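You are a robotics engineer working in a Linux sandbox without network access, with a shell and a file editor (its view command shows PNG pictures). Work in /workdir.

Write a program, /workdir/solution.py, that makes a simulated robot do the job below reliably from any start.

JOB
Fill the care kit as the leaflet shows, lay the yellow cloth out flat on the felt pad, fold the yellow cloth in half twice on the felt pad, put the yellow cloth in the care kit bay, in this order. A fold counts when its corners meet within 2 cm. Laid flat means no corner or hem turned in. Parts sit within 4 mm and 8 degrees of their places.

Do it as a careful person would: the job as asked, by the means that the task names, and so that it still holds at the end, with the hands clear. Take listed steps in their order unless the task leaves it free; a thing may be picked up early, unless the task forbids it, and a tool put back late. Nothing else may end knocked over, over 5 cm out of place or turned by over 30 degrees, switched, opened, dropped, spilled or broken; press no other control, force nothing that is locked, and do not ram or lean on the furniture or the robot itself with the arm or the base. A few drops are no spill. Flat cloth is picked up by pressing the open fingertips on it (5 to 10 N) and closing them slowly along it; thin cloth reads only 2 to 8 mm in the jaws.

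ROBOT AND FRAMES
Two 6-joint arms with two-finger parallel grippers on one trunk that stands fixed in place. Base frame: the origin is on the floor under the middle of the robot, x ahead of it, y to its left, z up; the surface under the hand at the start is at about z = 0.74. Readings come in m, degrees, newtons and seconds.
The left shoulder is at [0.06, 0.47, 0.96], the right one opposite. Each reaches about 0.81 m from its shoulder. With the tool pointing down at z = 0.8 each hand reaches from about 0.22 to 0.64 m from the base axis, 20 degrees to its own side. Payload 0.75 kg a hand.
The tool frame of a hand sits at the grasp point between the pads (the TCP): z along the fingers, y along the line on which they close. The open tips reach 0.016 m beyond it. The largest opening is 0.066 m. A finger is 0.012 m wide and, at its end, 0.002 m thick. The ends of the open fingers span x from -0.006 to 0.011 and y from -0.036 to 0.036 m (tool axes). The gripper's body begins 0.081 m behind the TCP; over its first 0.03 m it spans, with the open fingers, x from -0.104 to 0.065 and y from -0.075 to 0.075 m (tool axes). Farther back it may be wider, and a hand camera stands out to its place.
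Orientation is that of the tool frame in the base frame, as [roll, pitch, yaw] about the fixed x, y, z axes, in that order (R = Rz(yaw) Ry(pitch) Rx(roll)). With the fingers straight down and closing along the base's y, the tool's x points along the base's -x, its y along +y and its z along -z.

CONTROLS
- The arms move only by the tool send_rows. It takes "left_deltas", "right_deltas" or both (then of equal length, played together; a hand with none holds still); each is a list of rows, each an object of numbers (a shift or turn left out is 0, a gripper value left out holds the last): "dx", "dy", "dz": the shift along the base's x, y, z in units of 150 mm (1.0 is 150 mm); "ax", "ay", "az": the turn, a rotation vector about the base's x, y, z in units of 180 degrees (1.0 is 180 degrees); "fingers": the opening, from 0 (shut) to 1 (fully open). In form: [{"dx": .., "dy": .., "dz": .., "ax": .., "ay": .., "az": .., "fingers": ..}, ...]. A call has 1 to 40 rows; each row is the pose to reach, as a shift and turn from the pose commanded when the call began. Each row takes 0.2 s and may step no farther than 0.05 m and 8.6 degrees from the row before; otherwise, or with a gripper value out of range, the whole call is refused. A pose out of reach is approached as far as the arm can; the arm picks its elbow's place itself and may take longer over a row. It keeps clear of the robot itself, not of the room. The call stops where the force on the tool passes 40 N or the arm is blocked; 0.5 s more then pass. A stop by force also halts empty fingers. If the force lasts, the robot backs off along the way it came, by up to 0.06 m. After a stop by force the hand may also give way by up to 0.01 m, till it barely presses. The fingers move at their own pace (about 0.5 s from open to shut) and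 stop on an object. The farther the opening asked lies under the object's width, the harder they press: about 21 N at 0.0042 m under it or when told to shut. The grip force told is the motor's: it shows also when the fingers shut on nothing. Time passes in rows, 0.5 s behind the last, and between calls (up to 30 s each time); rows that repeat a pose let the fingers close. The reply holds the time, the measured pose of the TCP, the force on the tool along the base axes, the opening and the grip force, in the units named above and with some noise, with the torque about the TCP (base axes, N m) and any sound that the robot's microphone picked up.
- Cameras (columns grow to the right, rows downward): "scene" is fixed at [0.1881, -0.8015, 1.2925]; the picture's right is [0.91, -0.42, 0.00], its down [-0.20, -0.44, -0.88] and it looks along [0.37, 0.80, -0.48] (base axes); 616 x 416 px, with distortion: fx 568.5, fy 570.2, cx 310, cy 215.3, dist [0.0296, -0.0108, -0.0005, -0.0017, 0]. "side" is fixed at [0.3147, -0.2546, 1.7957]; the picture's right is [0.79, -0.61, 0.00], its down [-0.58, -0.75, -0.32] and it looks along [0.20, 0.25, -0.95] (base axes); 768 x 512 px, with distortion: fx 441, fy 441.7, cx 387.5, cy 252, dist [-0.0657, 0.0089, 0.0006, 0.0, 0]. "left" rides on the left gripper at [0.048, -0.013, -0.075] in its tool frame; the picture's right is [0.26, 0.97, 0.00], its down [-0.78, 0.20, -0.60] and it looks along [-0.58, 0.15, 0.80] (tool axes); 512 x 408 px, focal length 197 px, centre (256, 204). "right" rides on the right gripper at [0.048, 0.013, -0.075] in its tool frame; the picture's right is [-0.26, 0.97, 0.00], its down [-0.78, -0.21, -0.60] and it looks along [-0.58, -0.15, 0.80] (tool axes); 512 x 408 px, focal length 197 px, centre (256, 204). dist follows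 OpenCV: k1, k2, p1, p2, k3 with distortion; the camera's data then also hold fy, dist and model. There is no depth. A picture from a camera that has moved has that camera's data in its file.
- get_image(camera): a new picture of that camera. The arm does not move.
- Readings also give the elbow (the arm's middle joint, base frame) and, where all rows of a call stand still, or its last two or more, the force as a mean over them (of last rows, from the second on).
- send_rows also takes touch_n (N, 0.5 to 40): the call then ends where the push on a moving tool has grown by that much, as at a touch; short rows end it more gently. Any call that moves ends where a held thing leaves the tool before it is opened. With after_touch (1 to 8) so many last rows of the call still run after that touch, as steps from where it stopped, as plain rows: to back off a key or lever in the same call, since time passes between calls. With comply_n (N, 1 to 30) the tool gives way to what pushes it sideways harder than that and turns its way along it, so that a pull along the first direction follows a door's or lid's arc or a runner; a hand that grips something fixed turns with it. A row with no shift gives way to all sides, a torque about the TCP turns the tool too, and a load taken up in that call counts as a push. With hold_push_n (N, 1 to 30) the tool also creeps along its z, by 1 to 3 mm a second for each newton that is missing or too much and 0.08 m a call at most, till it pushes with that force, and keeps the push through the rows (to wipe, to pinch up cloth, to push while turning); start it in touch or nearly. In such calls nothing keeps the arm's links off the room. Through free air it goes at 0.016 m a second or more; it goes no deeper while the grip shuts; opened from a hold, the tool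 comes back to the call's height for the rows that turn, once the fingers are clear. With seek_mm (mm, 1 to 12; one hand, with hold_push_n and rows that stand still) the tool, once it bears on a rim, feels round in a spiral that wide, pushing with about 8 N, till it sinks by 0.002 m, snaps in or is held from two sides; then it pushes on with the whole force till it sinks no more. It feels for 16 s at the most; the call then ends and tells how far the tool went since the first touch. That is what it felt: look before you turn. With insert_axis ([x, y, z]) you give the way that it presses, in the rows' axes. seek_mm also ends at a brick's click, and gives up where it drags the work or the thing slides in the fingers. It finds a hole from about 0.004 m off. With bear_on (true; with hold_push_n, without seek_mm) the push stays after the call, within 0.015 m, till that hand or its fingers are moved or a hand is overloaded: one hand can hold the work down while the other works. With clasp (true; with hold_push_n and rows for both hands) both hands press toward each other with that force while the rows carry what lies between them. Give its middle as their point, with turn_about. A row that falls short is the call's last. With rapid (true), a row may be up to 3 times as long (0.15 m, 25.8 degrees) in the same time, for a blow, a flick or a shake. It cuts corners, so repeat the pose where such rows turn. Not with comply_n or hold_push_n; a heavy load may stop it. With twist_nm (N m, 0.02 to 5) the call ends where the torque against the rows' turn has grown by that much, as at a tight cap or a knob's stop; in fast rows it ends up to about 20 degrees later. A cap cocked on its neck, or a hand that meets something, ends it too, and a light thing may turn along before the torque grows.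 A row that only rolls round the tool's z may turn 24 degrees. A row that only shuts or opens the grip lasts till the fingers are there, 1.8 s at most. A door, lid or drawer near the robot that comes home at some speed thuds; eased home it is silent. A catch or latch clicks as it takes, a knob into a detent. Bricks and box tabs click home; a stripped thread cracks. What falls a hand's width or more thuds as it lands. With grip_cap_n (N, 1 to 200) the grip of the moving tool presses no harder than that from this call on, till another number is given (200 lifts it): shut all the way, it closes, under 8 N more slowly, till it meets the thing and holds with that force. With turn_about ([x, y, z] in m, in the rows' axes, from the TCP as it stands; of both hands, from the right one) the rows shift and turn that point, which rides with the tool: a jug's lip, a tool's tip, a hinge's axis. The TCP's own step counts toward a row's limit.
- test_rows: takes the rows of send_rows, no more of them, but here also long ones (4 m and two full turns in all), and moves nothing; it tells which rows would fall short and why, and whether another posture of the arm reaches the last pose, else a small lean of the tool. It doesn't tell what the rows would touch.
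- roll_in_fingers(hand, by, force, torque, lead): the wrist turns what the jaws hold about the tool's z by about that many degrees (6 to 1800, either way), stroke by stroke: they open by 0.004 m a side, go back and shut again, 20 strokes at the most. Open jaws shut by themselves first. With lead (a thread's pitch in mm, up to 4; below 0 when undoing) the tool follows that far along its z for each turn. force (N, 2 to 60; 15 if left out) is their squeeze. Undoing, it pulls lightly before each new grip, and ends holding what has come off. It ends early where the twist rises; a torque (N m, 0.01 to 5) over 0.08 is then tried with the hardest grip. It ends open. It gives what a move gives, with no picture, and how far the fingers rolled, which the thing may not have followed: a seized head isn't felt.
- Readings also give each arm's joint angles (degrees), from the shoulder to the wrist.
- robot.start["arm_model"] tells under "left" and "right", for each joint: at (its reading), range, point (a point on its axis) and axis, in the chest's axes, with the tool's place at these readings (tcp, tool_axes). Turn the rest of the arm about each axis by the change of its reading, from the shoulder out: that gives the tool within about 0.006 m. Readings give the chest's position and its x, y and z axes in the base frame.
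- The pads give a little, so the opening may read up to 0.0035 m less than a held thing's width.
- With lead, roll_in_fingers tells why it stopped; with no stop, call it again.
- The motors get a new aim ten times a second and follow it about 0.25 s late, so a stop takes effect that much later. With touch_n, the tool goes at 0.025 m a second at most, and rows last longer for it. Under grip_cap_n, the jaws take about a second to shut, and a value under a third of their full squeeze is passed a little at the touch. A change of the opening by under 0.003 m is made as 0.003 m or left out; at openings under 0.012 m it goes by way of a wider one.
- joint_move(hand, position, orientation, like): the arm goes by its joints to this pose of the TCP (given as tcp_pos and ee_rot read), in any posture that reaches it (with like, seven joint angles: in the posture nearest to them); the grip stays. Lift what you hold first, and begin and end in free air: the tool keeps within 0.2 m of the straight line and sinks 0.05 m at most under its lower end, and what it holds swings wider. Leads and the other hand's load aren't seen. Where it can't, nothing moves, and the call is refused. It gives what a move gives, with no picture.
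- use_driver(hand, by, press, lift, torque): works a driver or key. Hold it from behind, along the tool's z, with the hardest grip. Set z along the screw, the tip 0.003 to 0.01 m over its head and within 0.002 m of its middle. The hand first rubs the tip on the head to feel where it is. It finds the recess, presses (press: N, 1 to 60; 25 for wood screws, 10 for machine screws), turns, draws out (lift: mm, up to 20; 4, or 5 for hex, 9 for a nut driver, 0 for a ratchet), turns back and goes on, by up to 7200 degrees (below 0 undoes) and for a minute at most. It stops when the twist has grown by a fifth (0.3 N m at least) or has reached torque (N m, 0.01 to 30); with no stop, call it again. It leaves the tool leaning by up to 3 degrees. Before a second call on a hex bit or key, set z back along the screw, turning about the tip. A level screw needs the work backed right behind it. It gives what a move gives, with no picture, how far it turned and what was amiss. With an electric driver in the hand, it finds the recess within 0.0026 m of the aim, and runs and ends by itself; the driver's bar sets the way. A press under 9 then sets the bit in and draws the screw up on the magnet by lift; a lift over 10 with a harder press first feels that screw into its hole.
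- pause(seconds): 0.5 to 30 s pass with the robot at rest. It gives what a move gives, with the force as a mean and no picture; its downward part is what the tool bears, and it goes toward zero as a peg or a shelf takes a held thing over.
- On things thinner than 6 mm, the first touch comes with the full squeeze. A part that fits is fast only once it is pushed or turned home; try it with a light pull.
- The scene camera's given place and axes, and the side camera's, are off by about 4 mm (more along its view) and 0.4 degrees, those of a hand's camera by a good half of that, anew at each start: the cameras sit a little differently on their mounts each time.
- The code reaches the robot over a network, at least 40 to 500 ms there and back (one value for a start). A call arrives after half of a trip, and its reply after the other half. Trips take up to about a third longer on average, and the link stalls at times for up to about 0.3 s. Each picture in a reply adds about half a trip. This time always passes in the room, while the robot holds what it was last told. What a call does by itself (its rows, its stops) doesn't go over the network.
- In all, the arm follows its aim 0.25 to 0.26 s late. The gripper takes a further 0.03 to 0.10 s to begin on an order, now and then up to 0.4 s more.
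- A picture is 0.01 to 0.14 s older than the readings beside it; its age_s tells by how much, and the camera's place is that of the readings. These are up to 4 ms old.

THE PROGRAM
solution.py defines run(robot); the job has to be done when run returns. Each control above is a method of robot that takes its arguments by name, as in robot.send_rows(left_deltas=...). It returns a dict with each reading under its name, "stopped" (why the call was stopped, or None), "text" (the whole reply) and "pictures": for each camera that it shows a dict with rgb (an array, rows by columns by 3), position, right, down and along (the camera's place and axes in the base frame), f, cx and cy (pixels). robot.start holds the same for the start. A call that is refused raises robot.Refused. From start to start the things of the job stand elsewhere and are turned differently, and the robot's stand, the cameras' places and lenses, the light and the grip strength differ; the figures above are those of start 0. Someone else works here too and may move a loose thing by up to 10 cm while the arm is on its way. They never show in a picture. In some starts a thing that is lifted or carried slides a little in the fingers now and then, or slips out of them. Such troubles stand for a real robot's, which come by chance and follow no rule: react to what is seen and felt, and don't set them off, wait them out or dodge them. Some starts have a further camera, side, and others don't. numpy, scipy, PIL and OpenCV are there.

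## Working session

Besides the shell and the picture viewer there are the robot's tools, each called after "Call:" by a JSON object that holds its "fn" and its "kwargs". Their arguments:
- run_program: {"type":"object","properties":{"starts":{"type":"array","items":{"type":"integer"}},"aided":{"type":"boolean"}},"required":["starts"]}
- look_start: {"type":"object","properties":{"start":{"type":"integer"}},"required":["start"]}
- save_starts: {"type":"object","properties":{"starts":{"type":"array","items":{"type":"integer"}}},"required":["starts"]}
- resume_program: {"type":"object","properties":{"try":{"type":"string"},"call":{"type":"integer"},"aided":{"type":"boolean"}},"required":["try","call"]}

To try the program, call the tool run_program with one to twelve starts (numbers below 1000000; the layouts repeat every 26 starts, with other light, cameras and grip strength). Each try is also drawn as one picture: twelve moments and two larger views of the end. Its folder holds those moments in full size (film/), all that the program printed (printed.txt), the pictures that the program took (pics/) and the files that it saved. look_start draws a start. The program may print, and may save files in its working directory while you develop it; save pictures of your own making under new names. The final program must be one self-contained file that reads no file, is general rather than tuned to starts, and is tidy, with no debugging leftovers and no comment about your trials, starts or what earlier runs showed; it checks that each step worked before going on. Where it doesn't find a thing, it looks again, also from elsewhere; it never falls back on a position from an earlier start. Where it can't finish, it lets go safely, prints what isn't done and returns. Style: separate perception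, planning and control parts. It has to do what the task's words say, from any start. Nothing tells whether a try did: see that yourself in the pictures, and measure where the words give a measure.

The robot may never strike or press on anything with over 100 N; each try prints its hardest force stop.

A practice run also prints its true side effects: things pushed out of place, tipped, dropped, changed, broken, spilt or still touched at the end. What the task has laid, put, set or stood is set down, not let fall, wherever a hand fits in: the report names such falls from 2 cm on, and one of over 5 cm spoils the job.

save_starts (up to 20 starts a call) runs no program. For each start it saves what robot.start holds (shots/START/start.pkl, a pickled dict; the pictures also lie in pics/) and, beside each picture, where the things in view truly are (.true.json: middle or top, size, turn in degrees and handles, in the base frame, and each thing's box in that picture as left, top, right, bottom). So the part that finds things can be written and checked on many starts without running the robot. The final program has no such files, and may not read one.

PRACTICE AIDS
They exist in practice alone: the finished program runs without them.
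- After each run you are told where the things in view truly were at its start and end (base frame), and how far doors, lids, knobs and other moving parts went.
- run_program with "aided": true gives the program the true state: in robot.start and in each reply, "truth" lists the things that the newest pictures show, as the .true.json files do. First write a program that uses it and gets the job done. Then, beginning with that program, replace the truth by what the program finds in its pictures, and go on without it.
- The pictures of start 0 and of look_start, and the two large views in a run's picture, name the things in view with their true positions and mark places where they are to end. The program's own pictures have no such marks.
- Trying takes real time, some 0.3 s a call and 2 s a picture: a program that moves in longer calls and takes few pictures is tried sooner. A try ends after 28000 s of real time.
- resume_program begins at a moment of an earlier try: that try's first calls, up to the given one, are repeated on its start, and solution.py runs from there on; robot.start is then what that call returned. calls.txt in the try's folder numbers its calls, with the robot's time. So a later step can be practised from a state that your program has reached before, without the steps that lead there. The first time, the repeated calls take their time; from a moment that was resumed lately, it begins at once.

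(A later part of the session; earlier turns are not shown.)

```bash
cd /workdir; cat dev/src/c_perception.py
```

```text
# ======================================================================================
# Perception: pictures, and the fitting of shapes to their colours and edges
# ======================================================================================

RANDOM = np.random.default_rng(0)
ODD_COLOUR = 0.05      # the density of colours that no material explains


def camera_pose(picture):
    axes = np.array([picture["right"], picture["down"], picture["along"]]).T
    return Pose(Rotation.from_matrix(axes).as_matrix(), np.array(picture["position"], float))


def sample(image, pixels):
    """An image's values at fractional pixels of any shape; zero outside it."""
    flat = pixels.reshape(-1, 2).astype(np.float32)
    padded = np.vstack([flat, np.zeros((-len(flat) % 1000, 2), np.float32)]).reshape(-1, 1000, 2)
    values = cv2.remap(image, padded, None, cv2.INTER_LINEAR)
    return values.reshape(padded.size // 2, -1)[:len(flat)].reshape(pixels.shape[:-1] + image.shape[2:])


def table_gain(rgb):
    """How much brighter than TABLE_COLOUR the table shows in a picture, by channel."""
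    colours = rgb[::2, ::2].reshape(-1, 3).astype(float)
    blue = colours[(colours[:, 2] > 1.22 * colours[:, 0]) & (colours[:, 1] > colours[:, 0]) & (colours[:, 2] > 80)]
    return np.median(blue, axis=0) / TABLE_COLOUR if len(blue) > 500 else np.ones(3)


class View:
    """A picture with the camera's pose, in colours that are evened out by the gain."""

    def __init__(self, picture, pose, gain):
        self.pose = pose
        self.focal = np.array([picture["f"], picture.get("fy", picture["f"])])
        self.centre = np.array([picture["cx"], picture["cy"]]) - 0.5
        rgb = np.ascontiguousarray(picture["rgb"])
        if "dist" in picture:
            matrix = np.vstack([np.c_[np.diag(self.focal), self.centre], UP])
            rgb = cv2.undistort(rgb, matrix, np.array(picture["dist"], float))
        self.rgb = (rgb / gain).astype(np.float32)
        self.clear = np.zeros(rgb.shape[:2], np.float32)
        self.clear[2:-2, 2:-2] = 1
        self._likelihoods = {}
        self.expect([])

    def project(self, points):
        return self.project_local(self.pose.local(points))

    def project_local(self, points):
        return points[..., :2] / np.maximum(points[..., 2:], 0.004) * self.focal + self.centre

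    def rays(self, pixels):
        flat = (np.asarray(pixels) - self.centre) / self.focal
        return np.concatenate([flat, np.ones_like(flat[..., :1])], -1) @ self.pose.R.T

    def on_level(self, pixels, height):
        rays = self.rays(pixels)
        return self.pose.p + rays * (height - self.pose.p[2]) / np.minimum(rays[..., 2:], -1e-3)

    def paint(self, image, points, value, margin=0):
        """Fills the picture of the convex hull of points."""
        local = self.pose.local(points)
        ahead, behind = local[local[:, 2] > 0.004], local[local[:, 2] <= 0.004]
        if len(ahead):
            a, b = ahead[:, None], behind[None]
            crossings = (a + (b - a) * (a[..., 2:] - 0.004) / (a[..., 2:] - b[..., 2:])).reshape(-1, 3)
            pixels = self.project_local(np.vstack([ahead, crossings]))
            hull = cv2.convexHull(np.round(pixels).astype(np.int32))
            cv2.fillConvexPoly(image, hull, value)
            if margin:
                cv2.polylines(image, [hull], True, value, 2 * margin)

    def hide_fingers(self, tool, gap):
        for piece, side in itertools.product(FINGER, (1, -1)):
            self.paint(self.clear, tool.apply((piece + [0, gap / 2, 0]) * [1, side, 1]), 0, margin=2)

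    def likelihood(self, material):
        if material not in self._likelihoods:
            logs = np.log(cv2.GaussianBlur(self.rgb, (0, 0), 0.6) + 8)
            tone = np.dstack([logs[..., 0] - logs[..., 1], logs[..., 2] - logs[..., 1], np.log(self.rgb.mean(2) + 8)])
            mean, spread = np.array(MATERIALS[material], np.float32)
            misfit = (((tone - mean) / spread) ** 2).sum(2)
            self._likelihoods[material] = (1 + misfit / 7) ** -5 / (14 * spread.prod()) + np.float32(ODD_COLOUR)
        return self._likelihoods[material]

    def expect(self, grounds, covers=()):
        """Tells what lies behind a thing that is looked for, and what may stand before it."""
        self.grounds, self.covers = list(grounds), list(covers)
        self._evidence = {}

    def table_top(self):
        """The pixels within the outline of the bare table."""
        bare = cv2.morphologyEx((self.likelihood("table") > 40).astype(np.uint8), cv2.MORPH_OPEN, np.ones((7, 7)))
        _, labels, stats, centres = cv2.connectedComponentsWithStats(bare)
        spots = self.on_level(centres, TABLE)[:, :2]
        inside = np.all((spots > WORK_AREA[0]) & (spots < WORK_AREA[1]), axis=1)
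        keep = (stats[:, cv2.CC_STAT_AREA] > 300) & inside
        keep[1 + np.argmax(np.r_[stats[1:, cv2.CC_STAT_AREA], -1]):][:1] = True
        pixels, top = cv2.findNonZero(bare * keep[labels]), np.zeros_like(self.clear)
        return top if pixels is None else cv2.fillConvexPoly(top, cv2.convexHull(pixels), 1)

    def evidence(self, material):
        """By pixel, how much better a material explains the colour than what is expected there."""
        if "ground" not in self._evidence:
            ground, known = self.likelihood("table"), self.table_top()
            for thing in self.grounds:
                area = np.zeros_like(known)
                self.paint(area, thing.pose.apply(thing.shape.corners), 1, margin=1)
                ground = np.where(area > 0, np.maximum(ground, self.likelihood(thing.shape.solids[0].material)), ground)
                known = np.maximum(known, area)
            for thing in self.covers:
                self.paint(known, thing.pose.apply(thing.shape.corners), 0)
            self.known, self._evidence["ground"] = known * self.clear, ground
        if material not in self._evidence:
            odds = np.log(self.likelihood(material) / self._evidence["ground"])
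            self._evidence[material] = np.dstack([np.clip(odds, -3, 5) * self.known, self.known])
        return self._evidence[material]

    def sees(self, points, things):
        """Which points are neither behind the fingers nor behind one of the things."""
        seen = (sample(self.clear, self.project(points)) > 0.99) & (self.pose.local(points)[:, 2] > 0.02)
        rays, lengths = unit(self.pose.p - points), np.linalg.norm(self.pose.p - points, axis=1)
        for thing in things:
            nearest = ((thing.middle - points) * rays).sum(1)
            near = seen & (np.linalg.norm(points + nearest[:, None] * rays - thing.middle, axis=1) < thing.shape.extent)
            ends = np.clip(nearest[near, None] + [-thing.shape.extent, thing.shape.extent], 0.003, lengths[near, None])
            sight = points[near, None] + np.linspace(*ends.T, 24, axis=1)[..., None] * rays[near, None]
            seen[near] = thing.distance(sight).min(1, initial=1) > -0.0004
        return seen


def colour_match(view, shape, R, p, thin=1):
    """For many poses: the summed evidence for the shape, and the pixels that it was seen in."""
    total = np.zeros((len(p), 2))
    turned = (view.pose.R.T @ R).astype(np.float32).swapaxes(-1, -2)
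    origin = view.pose.local(p).astype(np.float32)[:, None]
    for material, points, faces in shape.skin:
        local = points[::thin].astype(np.float32) @ turned + origin
        facing = -(local * (faces[::thin].astype(np.float32) @ turned)).sum(-1)
        area = np.maximum(facing, 0) / np.maximum(local[..., 2], 0.03) ** 3 * view.focal.prod() * thin
        total += np.einsum("ij,ijk->ik", area, sample(view.evidence(material), view.project_local(local)))
    return total.T


def colour_score(views, shape, R, p, thin=1):
    """For many poses: the mean evidence in each view, summed. A view that shows little counts for less."""
    score = 0
    for view in views:
        evidence, pixels = colour_match(view, shape, R, p, thin)
        distance = np.linalg.norm(p + R[..., 2] * shape.height / 2 - view.pose.p, axis=-1)
        whole = view.focal.prod() * shape.radius * (shape.radius + shape.height) / np.maximum(distance, 0.05) ** 2
        score = score + evidence / (pixels + 0.3 * whole + 20)
    return score


def climb(score, pose, basis, rounds=10, count=200):
    """Cross-entropy search for the nudge of a pose, within about `basis`, that scores best."""
    size = basis.shape[1]
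    mean, spread = np.zeros(size), np.eye(size)
    for turn in range(rounds):
        draws = RANDOM.multivariate_normal(mean, spread, count)
        steps = draws @ basis.T
        scores = score(rot_exp(steps[:, :3]) @ pose.R, pose.p + steps[:, 3:], turn / rounds)
        best = draws[np.argsort(-scores * (1 - 0.002 * np.sign(scores) * (draws ** 2).sum(1)))[:count // 8]]
        mean, spread = best.mean(0), 0.75 * np.cov(best.T) + 0.25 * spread
    return mean


def fit_colours(views, thing, basis, thin=3):
    best = climb(lambda R, p, _: sum(colour_match(view, thing.shape, R, p, thin)[0] for view in views), thing.pose, basis)
    return Thing(thing.shape, thing.pose.nudged(basis @ best))


def colour_support(views, thing):
    """The mean evidence for a thing, and the number of pixels that it rests on."""
    evidence, pixels = sum(colour_match(view, thing.shape, thing.pose.R[None], thing.pose.p[None])[:, 0] for view in views)
    return evidence / (pixels + 20), pixels


def edge_frames(view, points, along):
    """The pixels of edge points given in the camera's frame, and the edges' left normals there."""
    pixels = view.project_local(points)
    tangents = unit(view.project_local(points + 1e-3 * along) - pixels)
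    return pixels, np.stack([tangents[..., 1], -tangents[..., 0]], -1)


def colour_rise(change, contrast):
    signed = np.any(contrast != 0, axis=-1)
    return np.where(signed, (change * contrast).sum(-1), np.linalg.norm(change, axis=-1) / 1.5)


def find_edges(view, outline, pose, reach):
    """For each point, its pixel, its normal, how far along that the edge lies, and whether there is one."""
    local = view.pose.inverse() @ pose
    pixels, normals = edge_frames(view, local.apply(outline.points), outline.along @ local.R.T)
    steps = np.arange(-reach - 1.25, reach + 1.3, 0.5)
    lines = pixels[:, None] + steps[:, None] * normals[:, None]
    aside = normals[:, None, ::-1] * [1, -1]
    profile = sum(sample(view.rgb, lines + k * aside) for k in (-1, 0, 1)) / 3
    rise = colour_rise(profile[:, 3:] - profile[:, :-3], outline.contrast[:, None])
    places = (steps[3:] + steps[:-3]) / 2
    peak = np.argmax(rise[:, 1:-1] * np.exp(-0.5 * (places[1:-1] / reach) ** 2), axis=1) + 1
    before, best, after = (rise[np.arange(len(peak)), peak + k] for k in (-1, 0, 1))
    offsets = places[peak] + 0.25 * (before - after) / np.minimum(before - 2 * best + after, -1e-6)
    return pixels, normals, offsets, (best > 7) & (best >= before) & (best >= after)


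@dataclass
class Fit:
    pose: Pose
    step: np.ndarray          # in units of the basis
    doubt: np.ndarray         # its covariance
    support: float            # the share of the visible outline that lies on edges
    count: int


def fit_edges(view, outline, pose, basis, step=None, noise=1.0):
    """Nudges a pose within about `basis` till its outline lies on the picture's nearest edges."""
    size = basis.shape[1]
    step = np.zeros(size) if step is None else step
    if len(outline.points) < 5:
        return Fit(pose, np.zeros(size), np.eye(size), 0.0, 0)
    for reach in (5, 3, 2, 2):
        moved = pose.nudged(basis @ step)
        pixels, normals, offsets, found = find_edges(view, outline, moved, reach)
        points = moved.apply(outline.points)
        depths = view.pose.local(points)[:, 2]
        slack = 0.7 + 0.00022 * view.focal[0] / depths
        gradient = np.c_[normals * view.focal, -(normals * (pixels - view.centre)).sum(1)] @ view.pose.R.T / depths[:, None]
        A = np.c_[np.cross(points - moved.p, gradient), gradient] @ basis
        change = np.zeros(size)
        for scale in reach * np.array([0.6, 0.4, 0.25, 0.25]):
            misses = (offsets - A @ change) / slack
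            weights = found / (1 + (misses / scale) ** 2) / (noise * slack) ** 2
            doubt = np.linalg.inv(A.T * weights @ A + np.eye(size))
            change = doubt @ (A.T * weights @ offsets - step)
        step = step + change
    hits = found & (np.abs(offsets - A @ change) < slack)
    return Fit(pose.nudged(basis @ step), step, doubt, hits.mean(), hits.sum())


def seek_edges(view, outline, pose, basis, blur=4.0):
    """A rough step toward the picture's edges, from too far off for `fit_edges`."""
    outline = outline.where(slice(None, None, 1 + len(outline.points) // 300))

    def score(R, p, progress):
        width = max(1.0, blur * (1 - progress))
        smooth = cv2.GaussianBlur(view.rgb, (0, 0), width)
        turned = (view.pose.R.T @ R).swapaxes(-1, -2)
        pixels, normals = edge_frames(view, outline.points @ turned + view.pose.local(p)[:, None], outline.along @ turned)
        change = sample(smooth, pixels + width * normals) - sample(smooth, pixels - width * normals)
        return (np.tanh(colour_rise(change, outline.contrast) / 25) * sample(view.clear, pixels)).sum(1)

    return climb(score, pose, basis, rounds=12, count=320)


def fit_outline(view, outline, pose, basis, noise=1.0):
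    """Fits an outline to the nearest edges, or to farther ones where those suit it better."""
    fits = [fit_edges(view, outline, pose, basis, noise=noise)]
    if fits[0].support < 0.88 and len(outline.points) >= 5:
        fits.append(fit_edges(view, outline, pose, basis, seek_edges(view, outline, pose, basis), noise))
    return max(fits, key=lambda fit: fit.support - 0.004 * fit.step @ fit.step)


def visible_outline(view, thing, others=()):
    """The part of a thing's outline that is in sight, thinned to a few pixels, and its share of the whole."""
    outline = thing.shape.outline(thing.pose.local(view.pose.p))
    cells = np.round(view.project(thing.pose.apply(outline.points)) / 4)
    outline = outline.where(np.unique(cells, axis=0, return_index=True)[1])
    seen = view.sees(thing.pose.apply(outline.points), [thing, *others])
    return outline.where(seen), seen.mean()


def search(views, shape, rests, turns, area=WORK_AREA):
    """The best pose of a shape on the table. `rests` are its ways to lie there, as poses over the origin."""
    spacing = float(np.clip(shape.radius / 2, 0.007, 0.03))
    places = np.stack(np.meshgrid(*[np.arange(a, b + spacing, spacing) for a, b in zip(*area)], [0]), -1).reshape(-1, 3)
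    thin = max(1, sum(len(points) for _, points, _ in shape.skin) // 70) | 1
    candidates = []
    for rest, turn in itertools.product(rests, turns):
        pose = upright(0, 0, 0, turn) @ rest
        scores = colour_score(views, shape, pose.R[None], places + pose.p, thin)
        candidates.append((scores.max(), pose.shifted(places[np.argmax(scores)])))
    things = []
    for _, pose in sorted(candidates, key=lambda candidate: -candidate[0])[:3]:
        basis = freedom(pose, [UP * 0.25], np.eye(3)[:2] * spacing, pivot=Thing(shape, pose).middle)
        things.append(fit_colours(views, Thing(shape, pose), basis))
    return max(things, key=lambda thing: colour_score(views, shape, thing.pose.R[None], thing.pose.p[None])[0])


class Calibration:
    """A Kalman filter over what is not known of the arms, and over the places of the tray and the pad.

    Each arm has constant joint offsets, play that changes with its posture, and its camera's seat."""

    SPREADS = {"offsets": np.array([1.5, 1.5, 2.0, 3.0, 3.0, 3.0]) * DEG,
               "play": np.array([0.08, 0.10, 0.12, 0.2, 0.2, 0.2]) * DEG,
               "seat": np.r_[np.full(3, 0.25 * DEG), np.full(3, 0.003)]}
    LOOSE = np.array([8 * DEG, 0.03, 0.03])

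    def __init__(self, hands, landmarks):
        sizes = [((hand, kind), 6) for hand in hands for kind in self.SPREADS] + [(name, 3) for name in landmarks]
        ends = np.cumsum([size for _, size in sizes])
        self.at = {key: slice(end - size, end) for (key, size), end in zip(sizes, ends)}
        self.state = np.zeros(ends[-1])
        self.doubt = np.diag(np.concatenate([self.SPREADS.get(key[1], self.LOOSE) for key, _ in sizes]) ** 2)

    def offsets(self, hand):
        return self.state[self.at[hand, "offsets"]] + self.state[self.at[hand, "play"]]

    def seat(self, hand):
        return self.state[self.at[hand, "seat"]]

    def landmark(self, name):
        yaw, x, y = self.state[self.at[name]]
        return upright(x, y, TABLE, yaw)

    def loosen(self, key, spread, kept=1.0):
        at = self.at[key]
        self.state[at] *= kept
        self.doubt[at] *= kept
        self.doubt[:, at] *= kept
        self.doubt[at, at] += np.diag(np.square(spread))

    def place(self, name, pose):
        self.loosen(name, self.LOOSE, kept=0)
        self.state[self.at[name]] = pose.yaw, pose.p[0], pose.p[1]

    def moved(self, hand, angle):
        kept = np.exp(-angle / (40 * DEG))
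        self.loosen((hand, "play"), self.SPREADS["play"] * np.sqrt(1 - kept ** 2), kept)

    def effects(self, eye, pose, landmark=None):
        """How each unknown moves a thing in the sight of a hand's camera; without a landmark, the hand itself."""
        axes, points, R, _ = eye.kin.chain(eye.posture)
        J = np.zeros((6, len(self.state)))
        J[:, self.at[eye.hand, "seat"]] = -freedom(pose, R.T, R.T, pivot=eye.camera.p)
        if landmark:
            joints = -np.vstack([axes.T, np.cross(axes, pose.p - points).T])
            J[:, self.at[eye.hand, "offsets"]] = J[:, self.at[eye.hand, "play"]] = joints
            J[:, self.at[landmark]] = sliding(pose, 1, 1)
        return J

    def basis(self, J):
        return np.linalg.cholesky(J @ self.doubt @ J.T + 1e-12 * np.eye(6))

    def learn(self, J, step, doubt=None):
        gain = self.doubt @ np.linalg.solve(self.basis(J), J).T
        self.state += gain @ step
        if doubt is not None:
            self.doubt -= gain @ (np.eye(6) - doubt) @ gain.T


class Hand:
    """Where a hand and its camera truly are, by its readings and the calibration."""

    def __init__(self, link, hand, calibration):
        start = link.robot.start
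        self.link, self.hand, self.calibration = link, hand, calibration
        self.kin = Kinematics(start["arm_model"][hand], np.array(start["chest position"]))
        self.mount = self._read_pose().inverse() @ camera_pose(start["pictures"][hand])
        self.gain, self.seated = None, False
        self.last_look = self.joints

    def _read_pose(self):
        readings = self.link.readings
        rotation = Rotation.from_euler("xyz", readings[self.hand + "_ee_rot"], degrees=True)
        return Pose(rotation.as_matrix(), np.array(readings[self.hand + "_tcp_pos"]))

    @property
    def joints(self):
        """The joint readings, sharpened by the finer reading of the tool's place."""
        q = np.array(self.link.readings[self.hand + "_joint angles"])[Kinematics.JOINTS] * DEG
        weights = np.repeat([1 / (0.1 * DEG), 1 / 0.00015], 3)
        A = np.vstack([self.kin.jacobian(q) * weights[:, None], np.eye(6) / (0.04 * DEG)])
        b = np.r_[self.kin.forward(q).step_to(self._read_pose()) * weights, np.zeros(6)]
        return q + np.linalg.lstsq(A, b, rcond=None)[0]

    @property
    def offsets(self):
        return self.calibration.offsets(self.hand)

    @property
    def posture(self):
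        return self.joints + self.offsets

    @property
    def pose(self):
        return self.kin.forward(self.posture)

    @property
    def seat(self):
        return self.mount.nudged(self.calibration.seat(self.hand))

    @property
    def camera(self):
        return self.pose @ self.seat

    @property
    def gap(self):
        return self.link.readings[self.hand + "_finger_gap"]

    def look(self):
        picture = self.link.picture(self.hand)
        self.calibration.moved(self.hand, np.abs(self.joints - self.last_look).max())
        self.last_look = self.joints
        if self.gain is None:
            self.gain = table_gain(picture["rgb"])
        view = View(picture, self.camera, self.gain)
        view.hide_fingers(self.pose, self.gap)
        return view

    def register_fingers(self, view):
        """Finds the camera's seat from a picture of the open fingers. Tells whether they were made out."""
        mirror = [1, np.sign(self.mount.p[1]), 1]
        outline = Outline.join([Outline.of_lines(edge * mirror, 0.001) for edge in FINGER_EDGES])
        view.clear[:] = 1
        for last in (False, True):
            J = self.calibration.effects(self, self.pose)
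            fit = fit_outline(view, outline, self.pose, self.calibration.basis(J), noise=1.2)
            if fit.support > 0.7:
                self.calibration.learn(J, fit.step, fit.doubt if last else None)
                view.pose = self.camera
        view.hide_fingers(self.pose, self.gap)
        return fit.support > 0.7

    def register(self, view, name, others):
        """Corrects the calibration, and the view's pose with it, by a landmark.

        Tells whether that was where it should be, or None if too little of it is in sight."""
        before, found = self.calibration.state.copy(), None
        J = self.calibration.effects(self, self.calibration.landmark(name), name)
        rough = np.linalg.norm(self.calibration.basis(J)[3:]) > 0.006
        for stage in ("colours", "outline", "last")[0 if rough else 2:]:
            thing = Thing(SHAPES[name], self.calibration.landmark(name))
            J = self.calibration.effects(self, thing.pose, name)
            basis, (outline, share) = self.calibration.basis(J), visible_outline(view, thing, others)
            if len(outline.points) < 50 or share < (0.4 if rough or name == "pad" else 0):
                break
            if stage == "colours":
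                step = climb(lambda R, p, _: colour_match(view, thing.shape, R, p, 3)[0], thing.pose, 1.5 * basis) * 1.5
            elif stage == "outline":
                step = fit_edges(view, outline, thing.pose, basis, seek_edges(view, outline, thing.pose, basis / 2) / 2).step
            else:
                fit = fit_outline(view, outline, thing.pose, basis)
                step, found = fit.step, fit.support > (0.78 if rough else 0.68) and fit.step @ fit.step < 50
                LOG(f"   reg {self.hand} {name} r{int(rough)} sup {fit.support:.2f} n {fit.count} chi {step @ step:.1f}") if not found or step @ step > 12 or fit.support < .8 else 0
            self.calibration.learn(J, step, fit.doubt if found else None)
            view.pose = self.camera
        if not found:
            self.calibration.state = before
            view.pose = self.camera
        return found


def LOG(*words):
    print(*words, file=open("log.txt", "a"))


class Scene:
    """Where the things are believed to be. `riders` are the parts in the tray, with their poses in its frame."""

    LANDMARKS = ("tray", "pad")
    GROUNDS = ("tray", "pad", "stick block")

    def __init__(self, link, calibration):
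        self.link, self.calibration = link, calibration
        self.things, self.riders = {}, {}

    def others(self, *names):
        return [thing for name, thing in self.things.items() if name not in names]

    def put(self, name, pose):
        self.things[name] = Thing(SHAPES[name], pose)

    def _follow_landmarks(self):
        for name in self.things.keys() & self.LANDMARKS:
            self.put(name, self.calibration.landmark(name))
        for name, pose in self.riders.items():
            self.put(name, self.things["tray"].pose @ pose)

    def _expect(self, views, name, covered=True):
        covers = [thing for other, thing in self.things.items() if other not in (name, *self.GROUNDS)]
        for view in views:
            view.expect([self.things[ground] for ground in self.GROUNDS if ground != name and ground in self.things],
                        covers if covered else [])

    def fixed_view(self):
        picture = self.link.picture("scene")
        return View(picture, camera_pose(picture), table_gain(picture["rgb"]))

    def look(self, hand, held=None):
        """A picture from a hand, its pose corrected by the landmarks in it."""
        view = hand.look()
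        if not hand.seated and hand.gap > OPENING - 0.002:
            hand.seated = hand.register_fingers(view)
        load = [Thing(held.shape, hand.pose @ held.pose)] if held else []
        view.registered = {}
        for name in self.LANDMARKS:
            if name in self.things:
                self._expect([view], name)
                view.registered[name] = hand.register(view, name, self.others(name) + load)
        self._follow_landmarks()
        return view

    def find_landmark(self, name, hand, view):
        """Looks for the tray or the pad anywhere in a hand's view. Tells whether it was found."""
        views = [view, self.fixed_view()]
        self._expect(views, name)
        pose = search(views, SHAPES[name], [STANDING], np.arange(-60, 91, 30) * DEG).pose
        for turn in (0, np.pi, np.pi / 2):
            self.calibration.place(name, pose @ upright(0, 0, 0, turn))
            if hand.register(view, name, self.others(name)):
                self.put(name, pose)
                self._follow_landmarks()
                return True
        return False

    def find(self, name, views):
        """Looks for a loose thing anywhere, standing or lying. Tells whether it was found."""
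        self.things.pop(name, None)
        self.riders.pop(name, None)
        shape = SHAPES[name]
        self._expect(views, name)
        rests = [LEAFLET_REST if shape is LEAFLET else STANDING]
        turns = [0] if shape.round or shape is LEAFLET else np.arange(0, 180, 30) * DEG
        found = [search(views, shape, rests, turns)]
        support = [colour_support(views, found[0])]
        LOG(f"   find {name} {found[0].pose.p.round(3)} {np.round(support[0], 1).tolist()}")
        if support[0][0] > 2 and support[0][1] > 150:
            self.things[name] = found[0]
        return name in self.things

    def find_sticks(self, views):
        """Tells the sticks that are not in the tray apart, in the holes of their block."""
        block = self.things["stick block"].pose
        sticks = [part for part in PARTS if part.swatch and part.name not in self.riders]
        self._expect(views, None, covered=False)
        holes = block.apply(STICK_HOLES)
        scores = np.array([colour_score(views, stick.shape, block.R[None], holes) for stick in sticks])
        for row, hole in zip(*linear_sum_assignment(-scores)):
            self.things.pop(sticks[row].name, None)
            LOG(f"   stick {sticks[row].name} {scores[row].round(1)}")
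            if scores[row, hole] > -1:
                self.put(sticks[row].name, Pose(block.R, holes[hole]))

    def refine(self, name, view):
        """Fits a thing anew to a close view. Tells whether it was there."""
        thing, others = self.things[name], self.others(name)
        self._expect([view], name, covered=False)
        turn = 1e-4 if thing.shape.round and thing.pose.R[2, 2] ** 2 > 0.5 else 3 * DEG
        basis = freedom(thing.pose, [UP * turn], np.diag([0.003, 0.003, 0.0003]), thing.middle)
        fits = [fit_outline(view, visible_outline(view, start, others)[0], start.pose, basis)
                for start in (thing, fit_colours([view], thing, basis[:, :3] * 1.5))]
        fit = max(fits, key=lambda fit: fit.support)
        evidence, pixels = colour_support([view], Thing(thing.shape, fit.pose))
        LOG(f"   refine {[(round(float(f.support), 2), ((f.pose.p - thing.pose.p) * 1000).round(1).tolist()) for f in fits]} n {fit.count} col {evidence:.1f} {pixels:.0f}")
        if evidence < 0.8 or fit.support < 0.3:
            return False
        self.put(name, fit.pose)
        return True

    def fit_held(self, tool, view, held):
        """How a part sits in the fingers, or None if it isn't made out there."""
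        x, y, z = tool.R.T
        pose, fits = tool @ held.pose, []
        for turn, shift in ((1 * DEG, 0.001), (5 * DEG, 0.004)):
            basis = freedom(pose, [y * turn, x * 0.6 * DEG, z * 0.6 * DEG], [x * shift, z * shift, y * 0.0005], tool.apply(PADS))
            fits.append(fit_outline(view, visible_outline(view, Thing(held.shape, pose))[0], pose, basis, noise=1.5))
        LOG(f"   held {[(round(float(f.support), 2), (held.pose.step_to(tool.inverse() @ f.pose) * [57, 57, 57, 1000, 1000, 1000]).round(1).tolist()) for f in fits]} n {fits[0].count}")
        fit = fits[int(fits[1].support > fits[0].support + 0.08)]
        return Thing(held.shape, tool.inverse() @ fit.pose) if fit.support > 0.2 else None
```

```bash
cd /workdir; cat dev/src/d_planning.py dev/src/e_control.py dev/src/f_job.py
```

```text
# ======================================================================================
# Planning: clearances, grasps and places to look from
# ======================================================================================

CLEAR_HEIGHT = TABLE + 0.115      # over everything on the table but the leaflet


def _wireframe(corners, spacing):
    """Points on all lines between corners."""
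    points = [np.linspace(a, b, int(np.linalg.norm(b - a) / spacing) + 2) for a, b in itertools.combinations(corners, 2)]
    points = np.vstack(points)
    return points[np.unique(np.round(points / spacing), axis=0, return_index=True)[1]]


FINGER_POINTS = np.vstack([FINGER[0], _wireframe(FINGER[0], 0.005), _wireframe(FINGER[1][:6], 0.012)])
BODY_POINTS = np.vstack([_wireframe(np.array(list(itertools.product(*box.T))), 0.022) for box in GRIPPER]
                        + [list(itertools.product(*box.T)) for box in GRIPPER])


def finger_points(gap):
    return np.vstack([(FINGER_POINTS + [0, gap / 2, 0]) * [1, side, 1] for side in (1, -1)])


def room(points, things):
    """How far points are from the table and the things."""
    free = points[..., 2] - TABLE
    for thing in things:
        near = np.linalg.norm(points - thing.middle, axis=-1) < thing.shape.extent + 0.07
        free[near] = np.minimum(free[near], thing.distance(points[near]))
    return np.minimum(free, 0.07)


def clearance(kin, postures, gap, things, target=None):
    """For each posture, how far the arm keeps from the things. The fingers may be close to the target."""
    _, joints, R, tcp = kin.chain(postures)
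    around = [*things, target] if target else things
    fingers = room(finger_points(gap) @ R.swapaxes(-1, -2) + tcp[:, None], things).min(1)
    body = room(BODY_POINTS @ R.swapaxes(-1, -2) + tcp[:, None], around).min(1)
    forearm = room(np.linspace(joints[:, 2], joints[:, 3], 8, axis=1), around).min(1) - FOREARM_RADIUS
    return np.min([fingers, body - 0.004, forearm], axis=0)


def lowest(pose, gap=OPENING, held=None):
    """The height of the lowest point of the gripper and of a thing that it holds."""
    points = [finger_points(gap), BODY_POINTS] + ([held.pose.apply(held.shape.corners)] if held else [])
    return pose.apply(np.vstack(points))[:, 2].min()


def aloft(pose, held=None):
    """The pose raised till the hand can travel over everything."""
    return pose.raised(max(0.0, CLEAR_HEIGHT - lowest(pose, held=held)))


def workable(kin, R, p):
    """For many poses: the handier posture, and how awkward it is (infinite where there is none)."""
    options, span = kin.postures(R, p)
    strain = (np.abs(options[..., 3]) / (70 * DEG)) ** 2 + (np.abs(options[..., 5]) / (140 * DEG)) ** 4
    strain += np.maximum(0, 30 - np.abs(options[..., 4]) / DEG) / 10
    strain += (np.maximum(0, span - 0.57)[..., None] / 0.016) ** 2
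    strain[~kin.within_limits(options) | (span > kin.REACH)[..., None] | (np.abs(options[..., 4]) < 10 * DEG)] = np.inf
    choice = np.argmin(strain, axis=-1)
    rows = np.arange(len(choice))
    return options[rows, choice], strain[rows, choice]


@dataclass
class Grasp:
    """A way to hold a part. Grasps of the same `hold` sit alike on the part, but for its symmetry."""

    arm: object
    hold: tuple
    tool: Pose
    posture: np.ndarray
    width: float
    gap: float
    cost: float


def grasps(arm, part, pose, things, spares):
    """All ways in which an arm can hold a part at a pose, the fingers open beyond it by one of the spares."""
    azimuths = range(0, 360, 10 if part.shape.round else 90)
    ways = np.array(list(itertools.product(azimuths, range(0, 91, 5), part.grips)))
    R = pose.R @ tool_rotation(ways[:, 0] * DEG, ways[:, 1] * DEG)
    p = pose.apply(UP * ways[:, 2:]) - R @ PADS
    postures, costs = workable(arm.kin, R, p)
    raised, raised_costs = workable(arm.kin, R, p + UP * 0.08)
    costs += (np.maximum(0, np.abs(ways[:, 1] - 15) - 8) / 24) ** 2 + 20 * (ways[:, 2] - part.grips[0])
    usable = np.isfinite(costs + raised_costs) & (np.abs(raised - postures).max(1) < 50 * DEG) & (np.abs(R[:, 2, 1]) < 0.2)
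    widths = np.round([part.width(azimuth * DEG, height) for azimuth, _, height in ways], 4)
    found = []
    for width in set(widths[usable]):
        left = np.flatnonzero(usable & (widths == width))
        for rank, spare in enumerate(spares):
            gap = min(width + spare, OPENING)
            free = clearance(arm.kin, postures[left], gap, things, Thing(part.shape, pose)) if len(left) else np.zeros(0)
            fits = free > (0.0012 if spare == spares[-1] else 0.003)
            for i, space in zip(left[fits], free[fits]):
                facing = round(ways[i, 0] % (part.symmetry / DEG)) if part.symmetry else 0
                cost = costs[i] + max(0, 0.010 - space) / 0.006 + rank + 15 * width
                found.append(Grasp(arm, (arm.hand, facing, *ways[i, 1:]), Pose(R[i], p[i]), postures[i], width, gap, cost))
            left = left[~fits]
    return found


def pair_up(picks, places):
    """The cheapest pick and place that hold the part in the same way, as (cost, pick, place), or None."""
    picks, places = ({grasp.hold: grasp for grasp in sorted(options, key=lambda grasp: -grasp.cost)}
                     for options in (picks, places))
    pairs = [(picks[hold].cost + places[hold].cost, picks[hold], places[hold]) for hold in picks.keys() & places.keys()]
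    return min(pairs, key=lambda pair: pair[0], default=None)


PICK_SPARE, PLACE_SPARE = (0.022, 0.010), (0.014, 0.005)


def plan_carry(arms, part, start, goal, things):
    """The next carry of a part toward its goal, as (pick, place, the pose that it is set down in).

    Where no one grasp does for both ends, the part is first stood on a free spot of the table."""
    picks = [grasp for arm in arms for grasp in grasps(arm, part, start, things, PICK_SPARE)]
    places = [grasp for arm in arms for grasp in grasps(arm, part, goal, things, PLACE_SPARE)]
    if not picks or not places:
        return None
    direct = pair_up(picks, places)
    if direct and direct[0] < 16:
        return direct[1], direct[2], goal
    plans = [(direct[0] - 6, direct[1], direct[2], goal)] if direct else []
    first, second = (min(options, key=lambda grasp: grasp.cost).arm for options in (picks, places))
    spots = np.array(list(itertools.product(np.arange(0.30, 0.68, 0.02), np.arange(-0.46, 0.46, 0.02), [TABLE + 0.002])))
    space = np.min([thing.distance(spots) for thing in things], axis=0) - part.shape.radius
    stretch = np.max([np.linalg.norm(spots - arm.kin.shoulder, axis=1) for arm in (first, second)], axis=0)
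    merit = np.where(space > 0.015, np.minimum(space, 0.07) - np.maximum(stretch, 0.55), -np.inf)
    for _ in range(4):
        spot = spots[np.argmax(merit)]
        merit[np.linalg.norm(spots - spot, axis=1) < 0.05] = -np.inf
        for yaw in np.arange(0, max(part.symmetry, 0.1), 22.5 * DEG):
            relay = upright(spot[0], spot[1], TABLE, yaw)
            there = pair_up(picks, grasps(first, part, relay, things, PICK_SPARE))
            onward = there and pair_up(grasps(second, part, relay, things, PICK_SPARE), places)
            if onward:
                plans.append((there[0] + onward[0], there[1], there[2], relay))
    return min(plans, key=lambda plan: plan[0])[1:] if plans else None


def hover_pose(kin, grasp, things):
    """Where to wait before a grasp: over it, and drawn back as far as lets the camera see the part."""
    for back in (0.04, 0.03, 0.02, 0.01):
        pose = grasp.tool.shifted(UP * (0.03 + 0.04 - back) - back * grasp.tool.R[:, 2])
        posture = kin.inverse(pose, grasp.posture)
        if posture is not None and clearance(kin, posture[None], grasp.gap, things)[0] > 0.006:
            return pose
    return grasp.tool.raised(0.06)


def viewpoint(arm, target, distance, turn=0.0, lean=5 * DEG, things=()):
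    """A posture, near the wished one, whose camera sees a target over the fingers."""
    outward = target - arm.kin.shoulder
    ways = np.array(list(itertools.product(np.arange(-120, 121, 10) * DEG, np.arange(-20, 71, 5) * DEG,
                                           distance * np.array([0.8, 0.9, 1, 1.15, 1.3, 1.6, 2]))))
    R = tool_rotation(np.arctan2(outward[1], outward[0]) + ways[:, 0], ways[:, 1])
    sight = arm.mount.R @ unit([0, -0.45, 1])
    p = target - R @ arm.mount.p - (R @ sight) * ways[:, 2:]
    postures, costs = workable(arm.kin, R, p)
    costs = 0.3 * costs + ((ways[:, 0] - turn) / 0.4) ** 2 + ((ways[:, 1] - lean) / 0.25) ** 2
    costs += (np.log(ways[:, 2] / distance) / 0.15) ** 2
    for i in np.argsort(costs)[:np.isfinite(costs).sum()]:
        if lowest(Pose(R[i], p[i])) > CLEAR_HEIGHT and clearance(arm.kin, postures[i:i + 1], OPENING, things)[0] > 0.025:
            return postures[i]
    return None


def route(kin, start, end, things, held=None):
    """The postures to swing through so that the arm, and what it holds, stay clear of the things."""
    def free(a, b):
        postures = np.linspace(a, b, int(np.abs(b - a).max() / (4 * DEG)) + 3)
        space = clearance(kin, postures, OPENING, things)
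        if held:
            _, _, R, tcp = kin.chain(postures)
            load = held.pose.apply(held.shape.corners[::3]) @ R.swapaxes(-1, -2) + tcp[:, None]
            space = np.minimum(space, room(load, things).min(1))
        return space.min() - min(0.015, space[0] - 0.002, space[-1] - 0.002)

    if free(start, end) >= 0:
        return [end]
    lifts = itertools.product(np.arange(0, 31, 6) * DEG, np.arange(-20, 21, 10) * DEG)
    vias = [(start + end) / 2 + [0, -shoulder, elbow, 0, 0, 0] for shoulder, elbow in lifts]
    vias = [via for via in vias if kin.within_limits(via) and via[2] > kin.crook + 15 * DEG]
    return [max(vias, key=lambda via: min(0, free(start, via), free(via, end))), end]


# ======================================================================================
# Control: one arm, moved to true poses in spite of its soft joints and their friction
# ======================================================================================


class Interrupted(Exception):
    """The robot ended a motion early."""


class Link:
    """The robot's controls, with its newest readings."""

    def __init__(self, robot):
        self.robot = robot
        self.readings = robot.start

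    def call(self, control, **arguments):
        self.readings = getattr(self.robot, control)(**arguments)
        return self.readings["stopped"]

    def picture(self, camera):
        return self.robot.get_image(camera=camera)["pictures"][camera]


class Arm(Hand):
    """Moves a hand. `aim` is the commanded posture, which leads the true one by sag and friction."""

    SAG = np.array([0, 0.175, 0.155, 1.1, 0.6, 0]) * DEG              # per N m of the links' weight
    GIVE = np.array([0.175, 0.175, 0.155, 1.1, 0.6, 1.1]) * DEG       # per N m of load
    FRICTION = np.array([0.15, 0.11, 0.36, 0.17, 0.18, 0.13]) * DEG
    LOADED_FRICTION = np.array([0, 0.11, 0, 0, 0, 0]) * DEG           # per N m of the links' weight
    NEGLIGIBLE = np.array([0.04, 0.05, 0.06, 0.15, 0.15, 0.2]) * DEG

    def __init__(self, link, hand, calibration):
        super().__init__(link, hand, calibration)
        self.aim = None

    def _lead(self, posture, way, push=None):
        """The command under which the joints come to rest at a posture, pushing with a force at the tips."""
        torque = -self.kin.gravity_torque(posture)
        friction = self.FRICTION + self.LOADED_FRICTION * np.abs(torque)
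        aim = posture - self.offsets + self.SAG * torque + way * friction
        if push is not None:
            aim = aim + self.GIVE * (self.kin.jacobian(posture)[3:].T @ push)
        return aim

    def swing(self, posture):
        """Goes by the joints to a posture, through free air."""
        aim = self._lead(posture, np.sign(posture - self.posture))
        pose = self.kin.forward(aim)
        self.aim = None
        stopped = self.link.call(
            "joint_move", hand=self.hand, position=pose.p.tolist(), like=np.insert(aim / DEG, 2, 0).tolist(),
            orientation=Rotation.from_matrix(pose.R).as_euler("xyz", degrees=True).tolist())
        if stopped:
            raise Interrupted(stopped)
        self.aim = aim

    def _send(self, aims, gaps=None):
        perform({self: aims}, gaps)

    def script(self, postures, push=None):
        """The commands that pass through postures. Each moving joint is led by its friction, and eased at the end."""
        aims, resting = [], self.posture
        for posture in postures:
            moving = np.abs(posture - resting) > self.NEGLIGIBLE
            aims.append(self._lead(posture, np.sign(posture - resting) * moving, push))
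            resting = np.where(moving, posture, resting)
        return aims + [aims[-1]] + ([self._lead(resting, 0)] if push is None else [])

    def follow(self, postures, push=None, gap=None):
        aims = self.script(postures, push)
        self._send(aims, [gap] * len(aims))

    def line(self, poses, pace):
        """The postures along straight lines through poses, at most `pace` apart."""
        postures, start, near = [], self.pose, self.posture
        for end in poses:
            step = start.step_to(end)
            count = int(max(np.linalg.norm(step[3:]) / pace, np.linalg.norm(step[:3]) / (6 * DEG))) + 1
            for share in np.arange(1, count + 1) / count:
                near = self.kin.inverse(start.nudged(step * share), near, reach=0.6035, margin=1.5 * DEG)
                if near is None:
                    raise Interrupted("a pose on the way is out of reach")
                postures.append(near)
            start = end
        return postures

    def glide(self, *poses, pace=0.025, push=None, gap=None):
        self.follow(self.line(poses, pace), push, gap)

    def settle(self, pose, point, tolerance=0.0006, tries=3):
        """Edges up on a pose, by the three big joints, till a point of the tool is where that pose puts it."""
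        for _ in range(tries):
            now = self.pose.apply(point)
            miss = pose.apply(point) - now
            if np.hypot(*miss[:2]) < tolerance and abs(miss[2]) < 2.5 * tolerance:
                break
            axes, points, _, _ = self.kin.chain(self.posture)
            levers = np.vstack([np.cross(axes, now - points)[:3].T, 0.02 * np.eye(3)])
            change = np.linalg.lstsq(levers, np.r_[miss, 0, 0, 0], rcond=None)[0]
            self.follow([self.posture + np.r_[change, 0, 0, 0]])

    def grip(self, gap):
        """Sets the opening, with the arm at ease."""
        self._send([self._lead(self.posture, 0)] * 2, [None, gap])


def perform(scripts, gaps=None, rapid=False):
    """Sends each arm its commanded postures as rows, in step, with rows put in where a step is too long."""
    arms, longest = list(scripts), np.array([7.5 * DEG, 0.044]) * (3 if rapid else 1)
    origins = [arm._lead(arm.posture, 0) if arm.aim is None else arm.aim for arm in arms]
    rows, last = [], origins
    for aims, gap in zip(zip(*scripts.values()), gaps or itertools.repeat(None)):
        steps = np.array([arm.kin.forward(a).step_to(arm.kin.forward(b)) for arm, a, b in zip(arms, last, aims)])
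        count = int((np.linalg.norm(steps.reshape(-1, 2, 3), axis=2) / longest).max()) + 1
        rows += [(between, gap) for between in np.linspace(last, aims, count + 1)[1:]]
        last = aims
    for first in range(0, len(rows), 40):
        batch, deltas = rows[first:first + 40], {}
        for i, arm in enumerate(arms):
            arm.aim, origin = None, arm.kin.forward(origins[i])
            deltas[arm.hand + "_deltas"] = [as_row(origin.step_to(arm.kin.forward(aims[i])), gap) for aims, gap in batch]
        stopped = arms[0].link.call("send_rows", **deltas, **({"rapid": True} if rapid else {}))
        if stopped:
            raise Interrupted(stopped)
        origins = batch[-1][0]
        for arm, aim in zip(arms, origins):
            arm.aim = aim


def as_row(step, gap):
    row = dict(zip(["ax", "ay", "az", "dx", "dy", "dz"], (step / np.repeat([np.pi, 0.15], 3)).tolist()))
    return row if gap is None else row | {"fingers": float(np.clip(gap / OPENING, 0, 1))}


# ======================================================================================
# The job
# ======================================================================================


class Mishap(Exception):
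    """A step did not work out."""


class Job:
    def __init__(self, robot):
        self.link = Link(robot)
        self.calibration = Calibration(("left", "right"), Scene.LANDMARKS)
        self.left, self.right = self.arms = [Arm(self.link, hand, self.calibration) for hand in ("left", "right")]
        self.scene = Scene(self.link, self.calibration)
        self.parked = set()
        self.held = None

    # ---- getting about

    def park(self, arm):
        if arm not in self.parked:
            pose = Pose(tool_rotation(0, 15 * DEG), np.array([0.38, arm.kin.shoulder[1], 1.0]))
            for posture in route(arm.kin, arm.posture, arm.kin.inverse(pose, Kinematics.EASY), self.scene.others()):
                arm.swing(posture)
            self.parked.add(arm)

    def travel(self, arm, posture, alone=True):
        if alone:
            self.park(self.left if arm is self.right else self.right)
        self.parked.discard(arm)
        for stop in route(arm.kin, arm.posture, posture, self.scene.others(), self.held):
            arm.swing(stop)

    def look_at(self, arm, target, distance, turn=0, lean=5):
        posture = viewpoint(arm, np.array(target), distance, turn * DEG, lean * DEG, self.scene.others())
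        if posture is None:
            raise Mishap("there is no place to look from")
        self.travel(arm, posture)
        arm.grip(OPENING)
        return self.scene.look(arm)

    # ---- the survey

    def find_landmark(self, name, arm, targets):
        for target in targets:
            if self.scene.find_landmark(name, arm, self.look_at(arm, [*target, TABLE], 0.38)):
                return self.scene.things[name].pose.p
        raise Mishap(f"the {name} is not found")

    def survey(self):
        """Finds the things, and calibrates each arm by views of them from unlike postures."""
        tray = self.find_landmark("tray", self.right, [(0.53, -0.08), (0.5, 0.1), (0.55, -0.3)])
        for view in ((0.28, 60, 0), (0.30, -50, 20), (0.33, 0, 40)):
            self.look_at(self.right, tray, *view)
        for view in ((0.32, 0, 15), (0.30, -40, 35)):
            self.look_at(self.left, tray, *view)
        pad = self.find_landmark("pad", self.left, [(0.55, tray[1] + 0.32), (0.55, 0.4), (0.5, 0.15)])
        views = [self.look_at(self.left, pad, *view) for view in ((0.30, 60, 0), (0.30, -60, 10), (0.33, 20, 30))]
        views += self.overview()
        self.scene.find("leaflet", views)
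        views = views[3:]
        for name in ["stick block"] + [part.name for part in PARTS if not part.swatch]:
            self.scene.find(name, views)
        self.scene.find_sticks(views)

    def overview(self):
        x, y, _ = self.scene.things["tray"].pose.p
        return [self.look_at(self.right, [x + ahead, y + aside, TABLE], 0.30, turn, 5)
                for ahead, aside, turn in ((-0.07, -0.2, 0), (0.1, -0.15, 50), (0.15, -0.22, 0))]

    # ---- the parts

    def pick(self, part, grasp):
        arm, planned = grasp.arm, self.scene.things[part.name].pose
        held = Thing(part.shape, grasp.tool.inverse() @ planned)
        hover = hover_pose(arm.kin, grasp, self.scene.others())
        arm.grip(grasp.gap)
        self.travel(arm, arm.kin.inverse(aloft(hover), grasp.posture, reach=0.6035))
        arm.glide(hover)
        if not self.scene.refine(part.name, self.scene.look(arm)):
            raise Mishap(f"the {part.name} is no longer where it was")
        tool = self.scene.things[part.name].pose @ held.pose.inverse()
        arm.glide(tool.raised(0.02), tool, pace=0.015)
        arm.settle(tool, PADS, tolerance=0.0008, tries=2)
        arm.grip(0)
        miss = tool.step_to(arm.pose)
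        miss = np.r_[(tool.R.T @ miss[:3]) * [1, 1, 0], (tool.R.T @ miss[3:]) * [1, 0, 1]]
        held = Thing(part.shape, Pose(rot_exp(miss[:3]), miss[3:]).inverse() @ held.pose)
        del self.scene.things[part.name]
        LOG(f"  gripped {arm.gap * 1000:.1f} of {grasp.width * 1000:.1f}")
        self.held = held
        arm.glide(arm.pose.raised(0.02), pace=0.007)
        self.check_hold(arm, grasp.width)

    def check_hold(self, arm, width):
        if abs(arm.gap - width + 0.0015) > 0.004:
            self.held = None
            raise Mishap("the part is not in the fingers")
        held = self.scene.fit_held(arm.pose, self.scene.look(arm, self.held), self.held)
        if held is None:
            raise Mishap("the part is not made out in the fingers")
        self.held = held

    def insert(self, part, grasp, nominal):
        arm = grasp.arm
        seat = self.scene.things["tray"].pose.inverse() @ grasp.tool @ nominal
        depth = TRAY_HEIGHT - part.pocket.bottom

        def tool(height):
            return (self.scene.things["tray"].pose @ seat).raised(depth + height) @ self.held.pose.inverse()

        arm.glide(aloft(arm.pose, self.held))
        self.travel(arm, arm.kin.inverse(aloft(tool(0), self.held), grasp.posture, reach=0.6035))
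        arm.glide(tool(0.02))
        self.check_hold(arm, grasp.width)
        for attempt in range(9):
            arm.glide(tool(0.004), pace=0.01)
            self.check_hold(arm, grasp.width)
            aside = 0.0013 * heading_vector(2.4 * attempt) * (attempt > 1)
            arm.settle(tool(0.003).shifted(aside), self.held.pose.p)
            LOG("  before", self.foot(arm, seat) - [0, 0, 1000 * depth])
            arm.glide(tool(-0.0055).shifted(aside), pace=0.004)
            LOG("  down", self.foot(arm, seat) - [0, 0, 1000 * depth])
            if self.foot(arm, seat)[2] < 1000 * depth - 2:
                arm.glide(tool(-depth - 0.0005), pace=0.004)
                LOG("  floor", self.foot(arm, seat))
                if self.foot(arm, seat)[2] < 3.5:
                    break
        self.calibration.loosen("tray", [0.2 * DEG, 0.0007, 0.0007])
        arm.grip(grasp.gap)
        self.held = None
        self.scene.riders[part.name] = seat
        arm.glide(arm.pose.raised(0.02), pace=0.007)
        arm.glide(aloft(arm.pose))
        self.scene.look(arm)

    def foot(self, arm, seat):
        return ((self.scene.things["tray"].pose.local((arm.pose @ self.held.pose).p) - seat.p) * 1000).round(1)

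    def bring(self, part):
        start = self.scene.things[part.name].pose
        goal = self.scene.things["tray"].pose @ part.seat
        pick, place, pose = plan_carry(self.arms, part, start, goal, self.scene.others(part.name))
        LOG(part.name, pick.hold, round(pick.cost, 1), round(place.cost, 1), pose is goal)
        self.pick(part, pick)
        self.insert(part, place, pick.tool.inverse() @ start)
```

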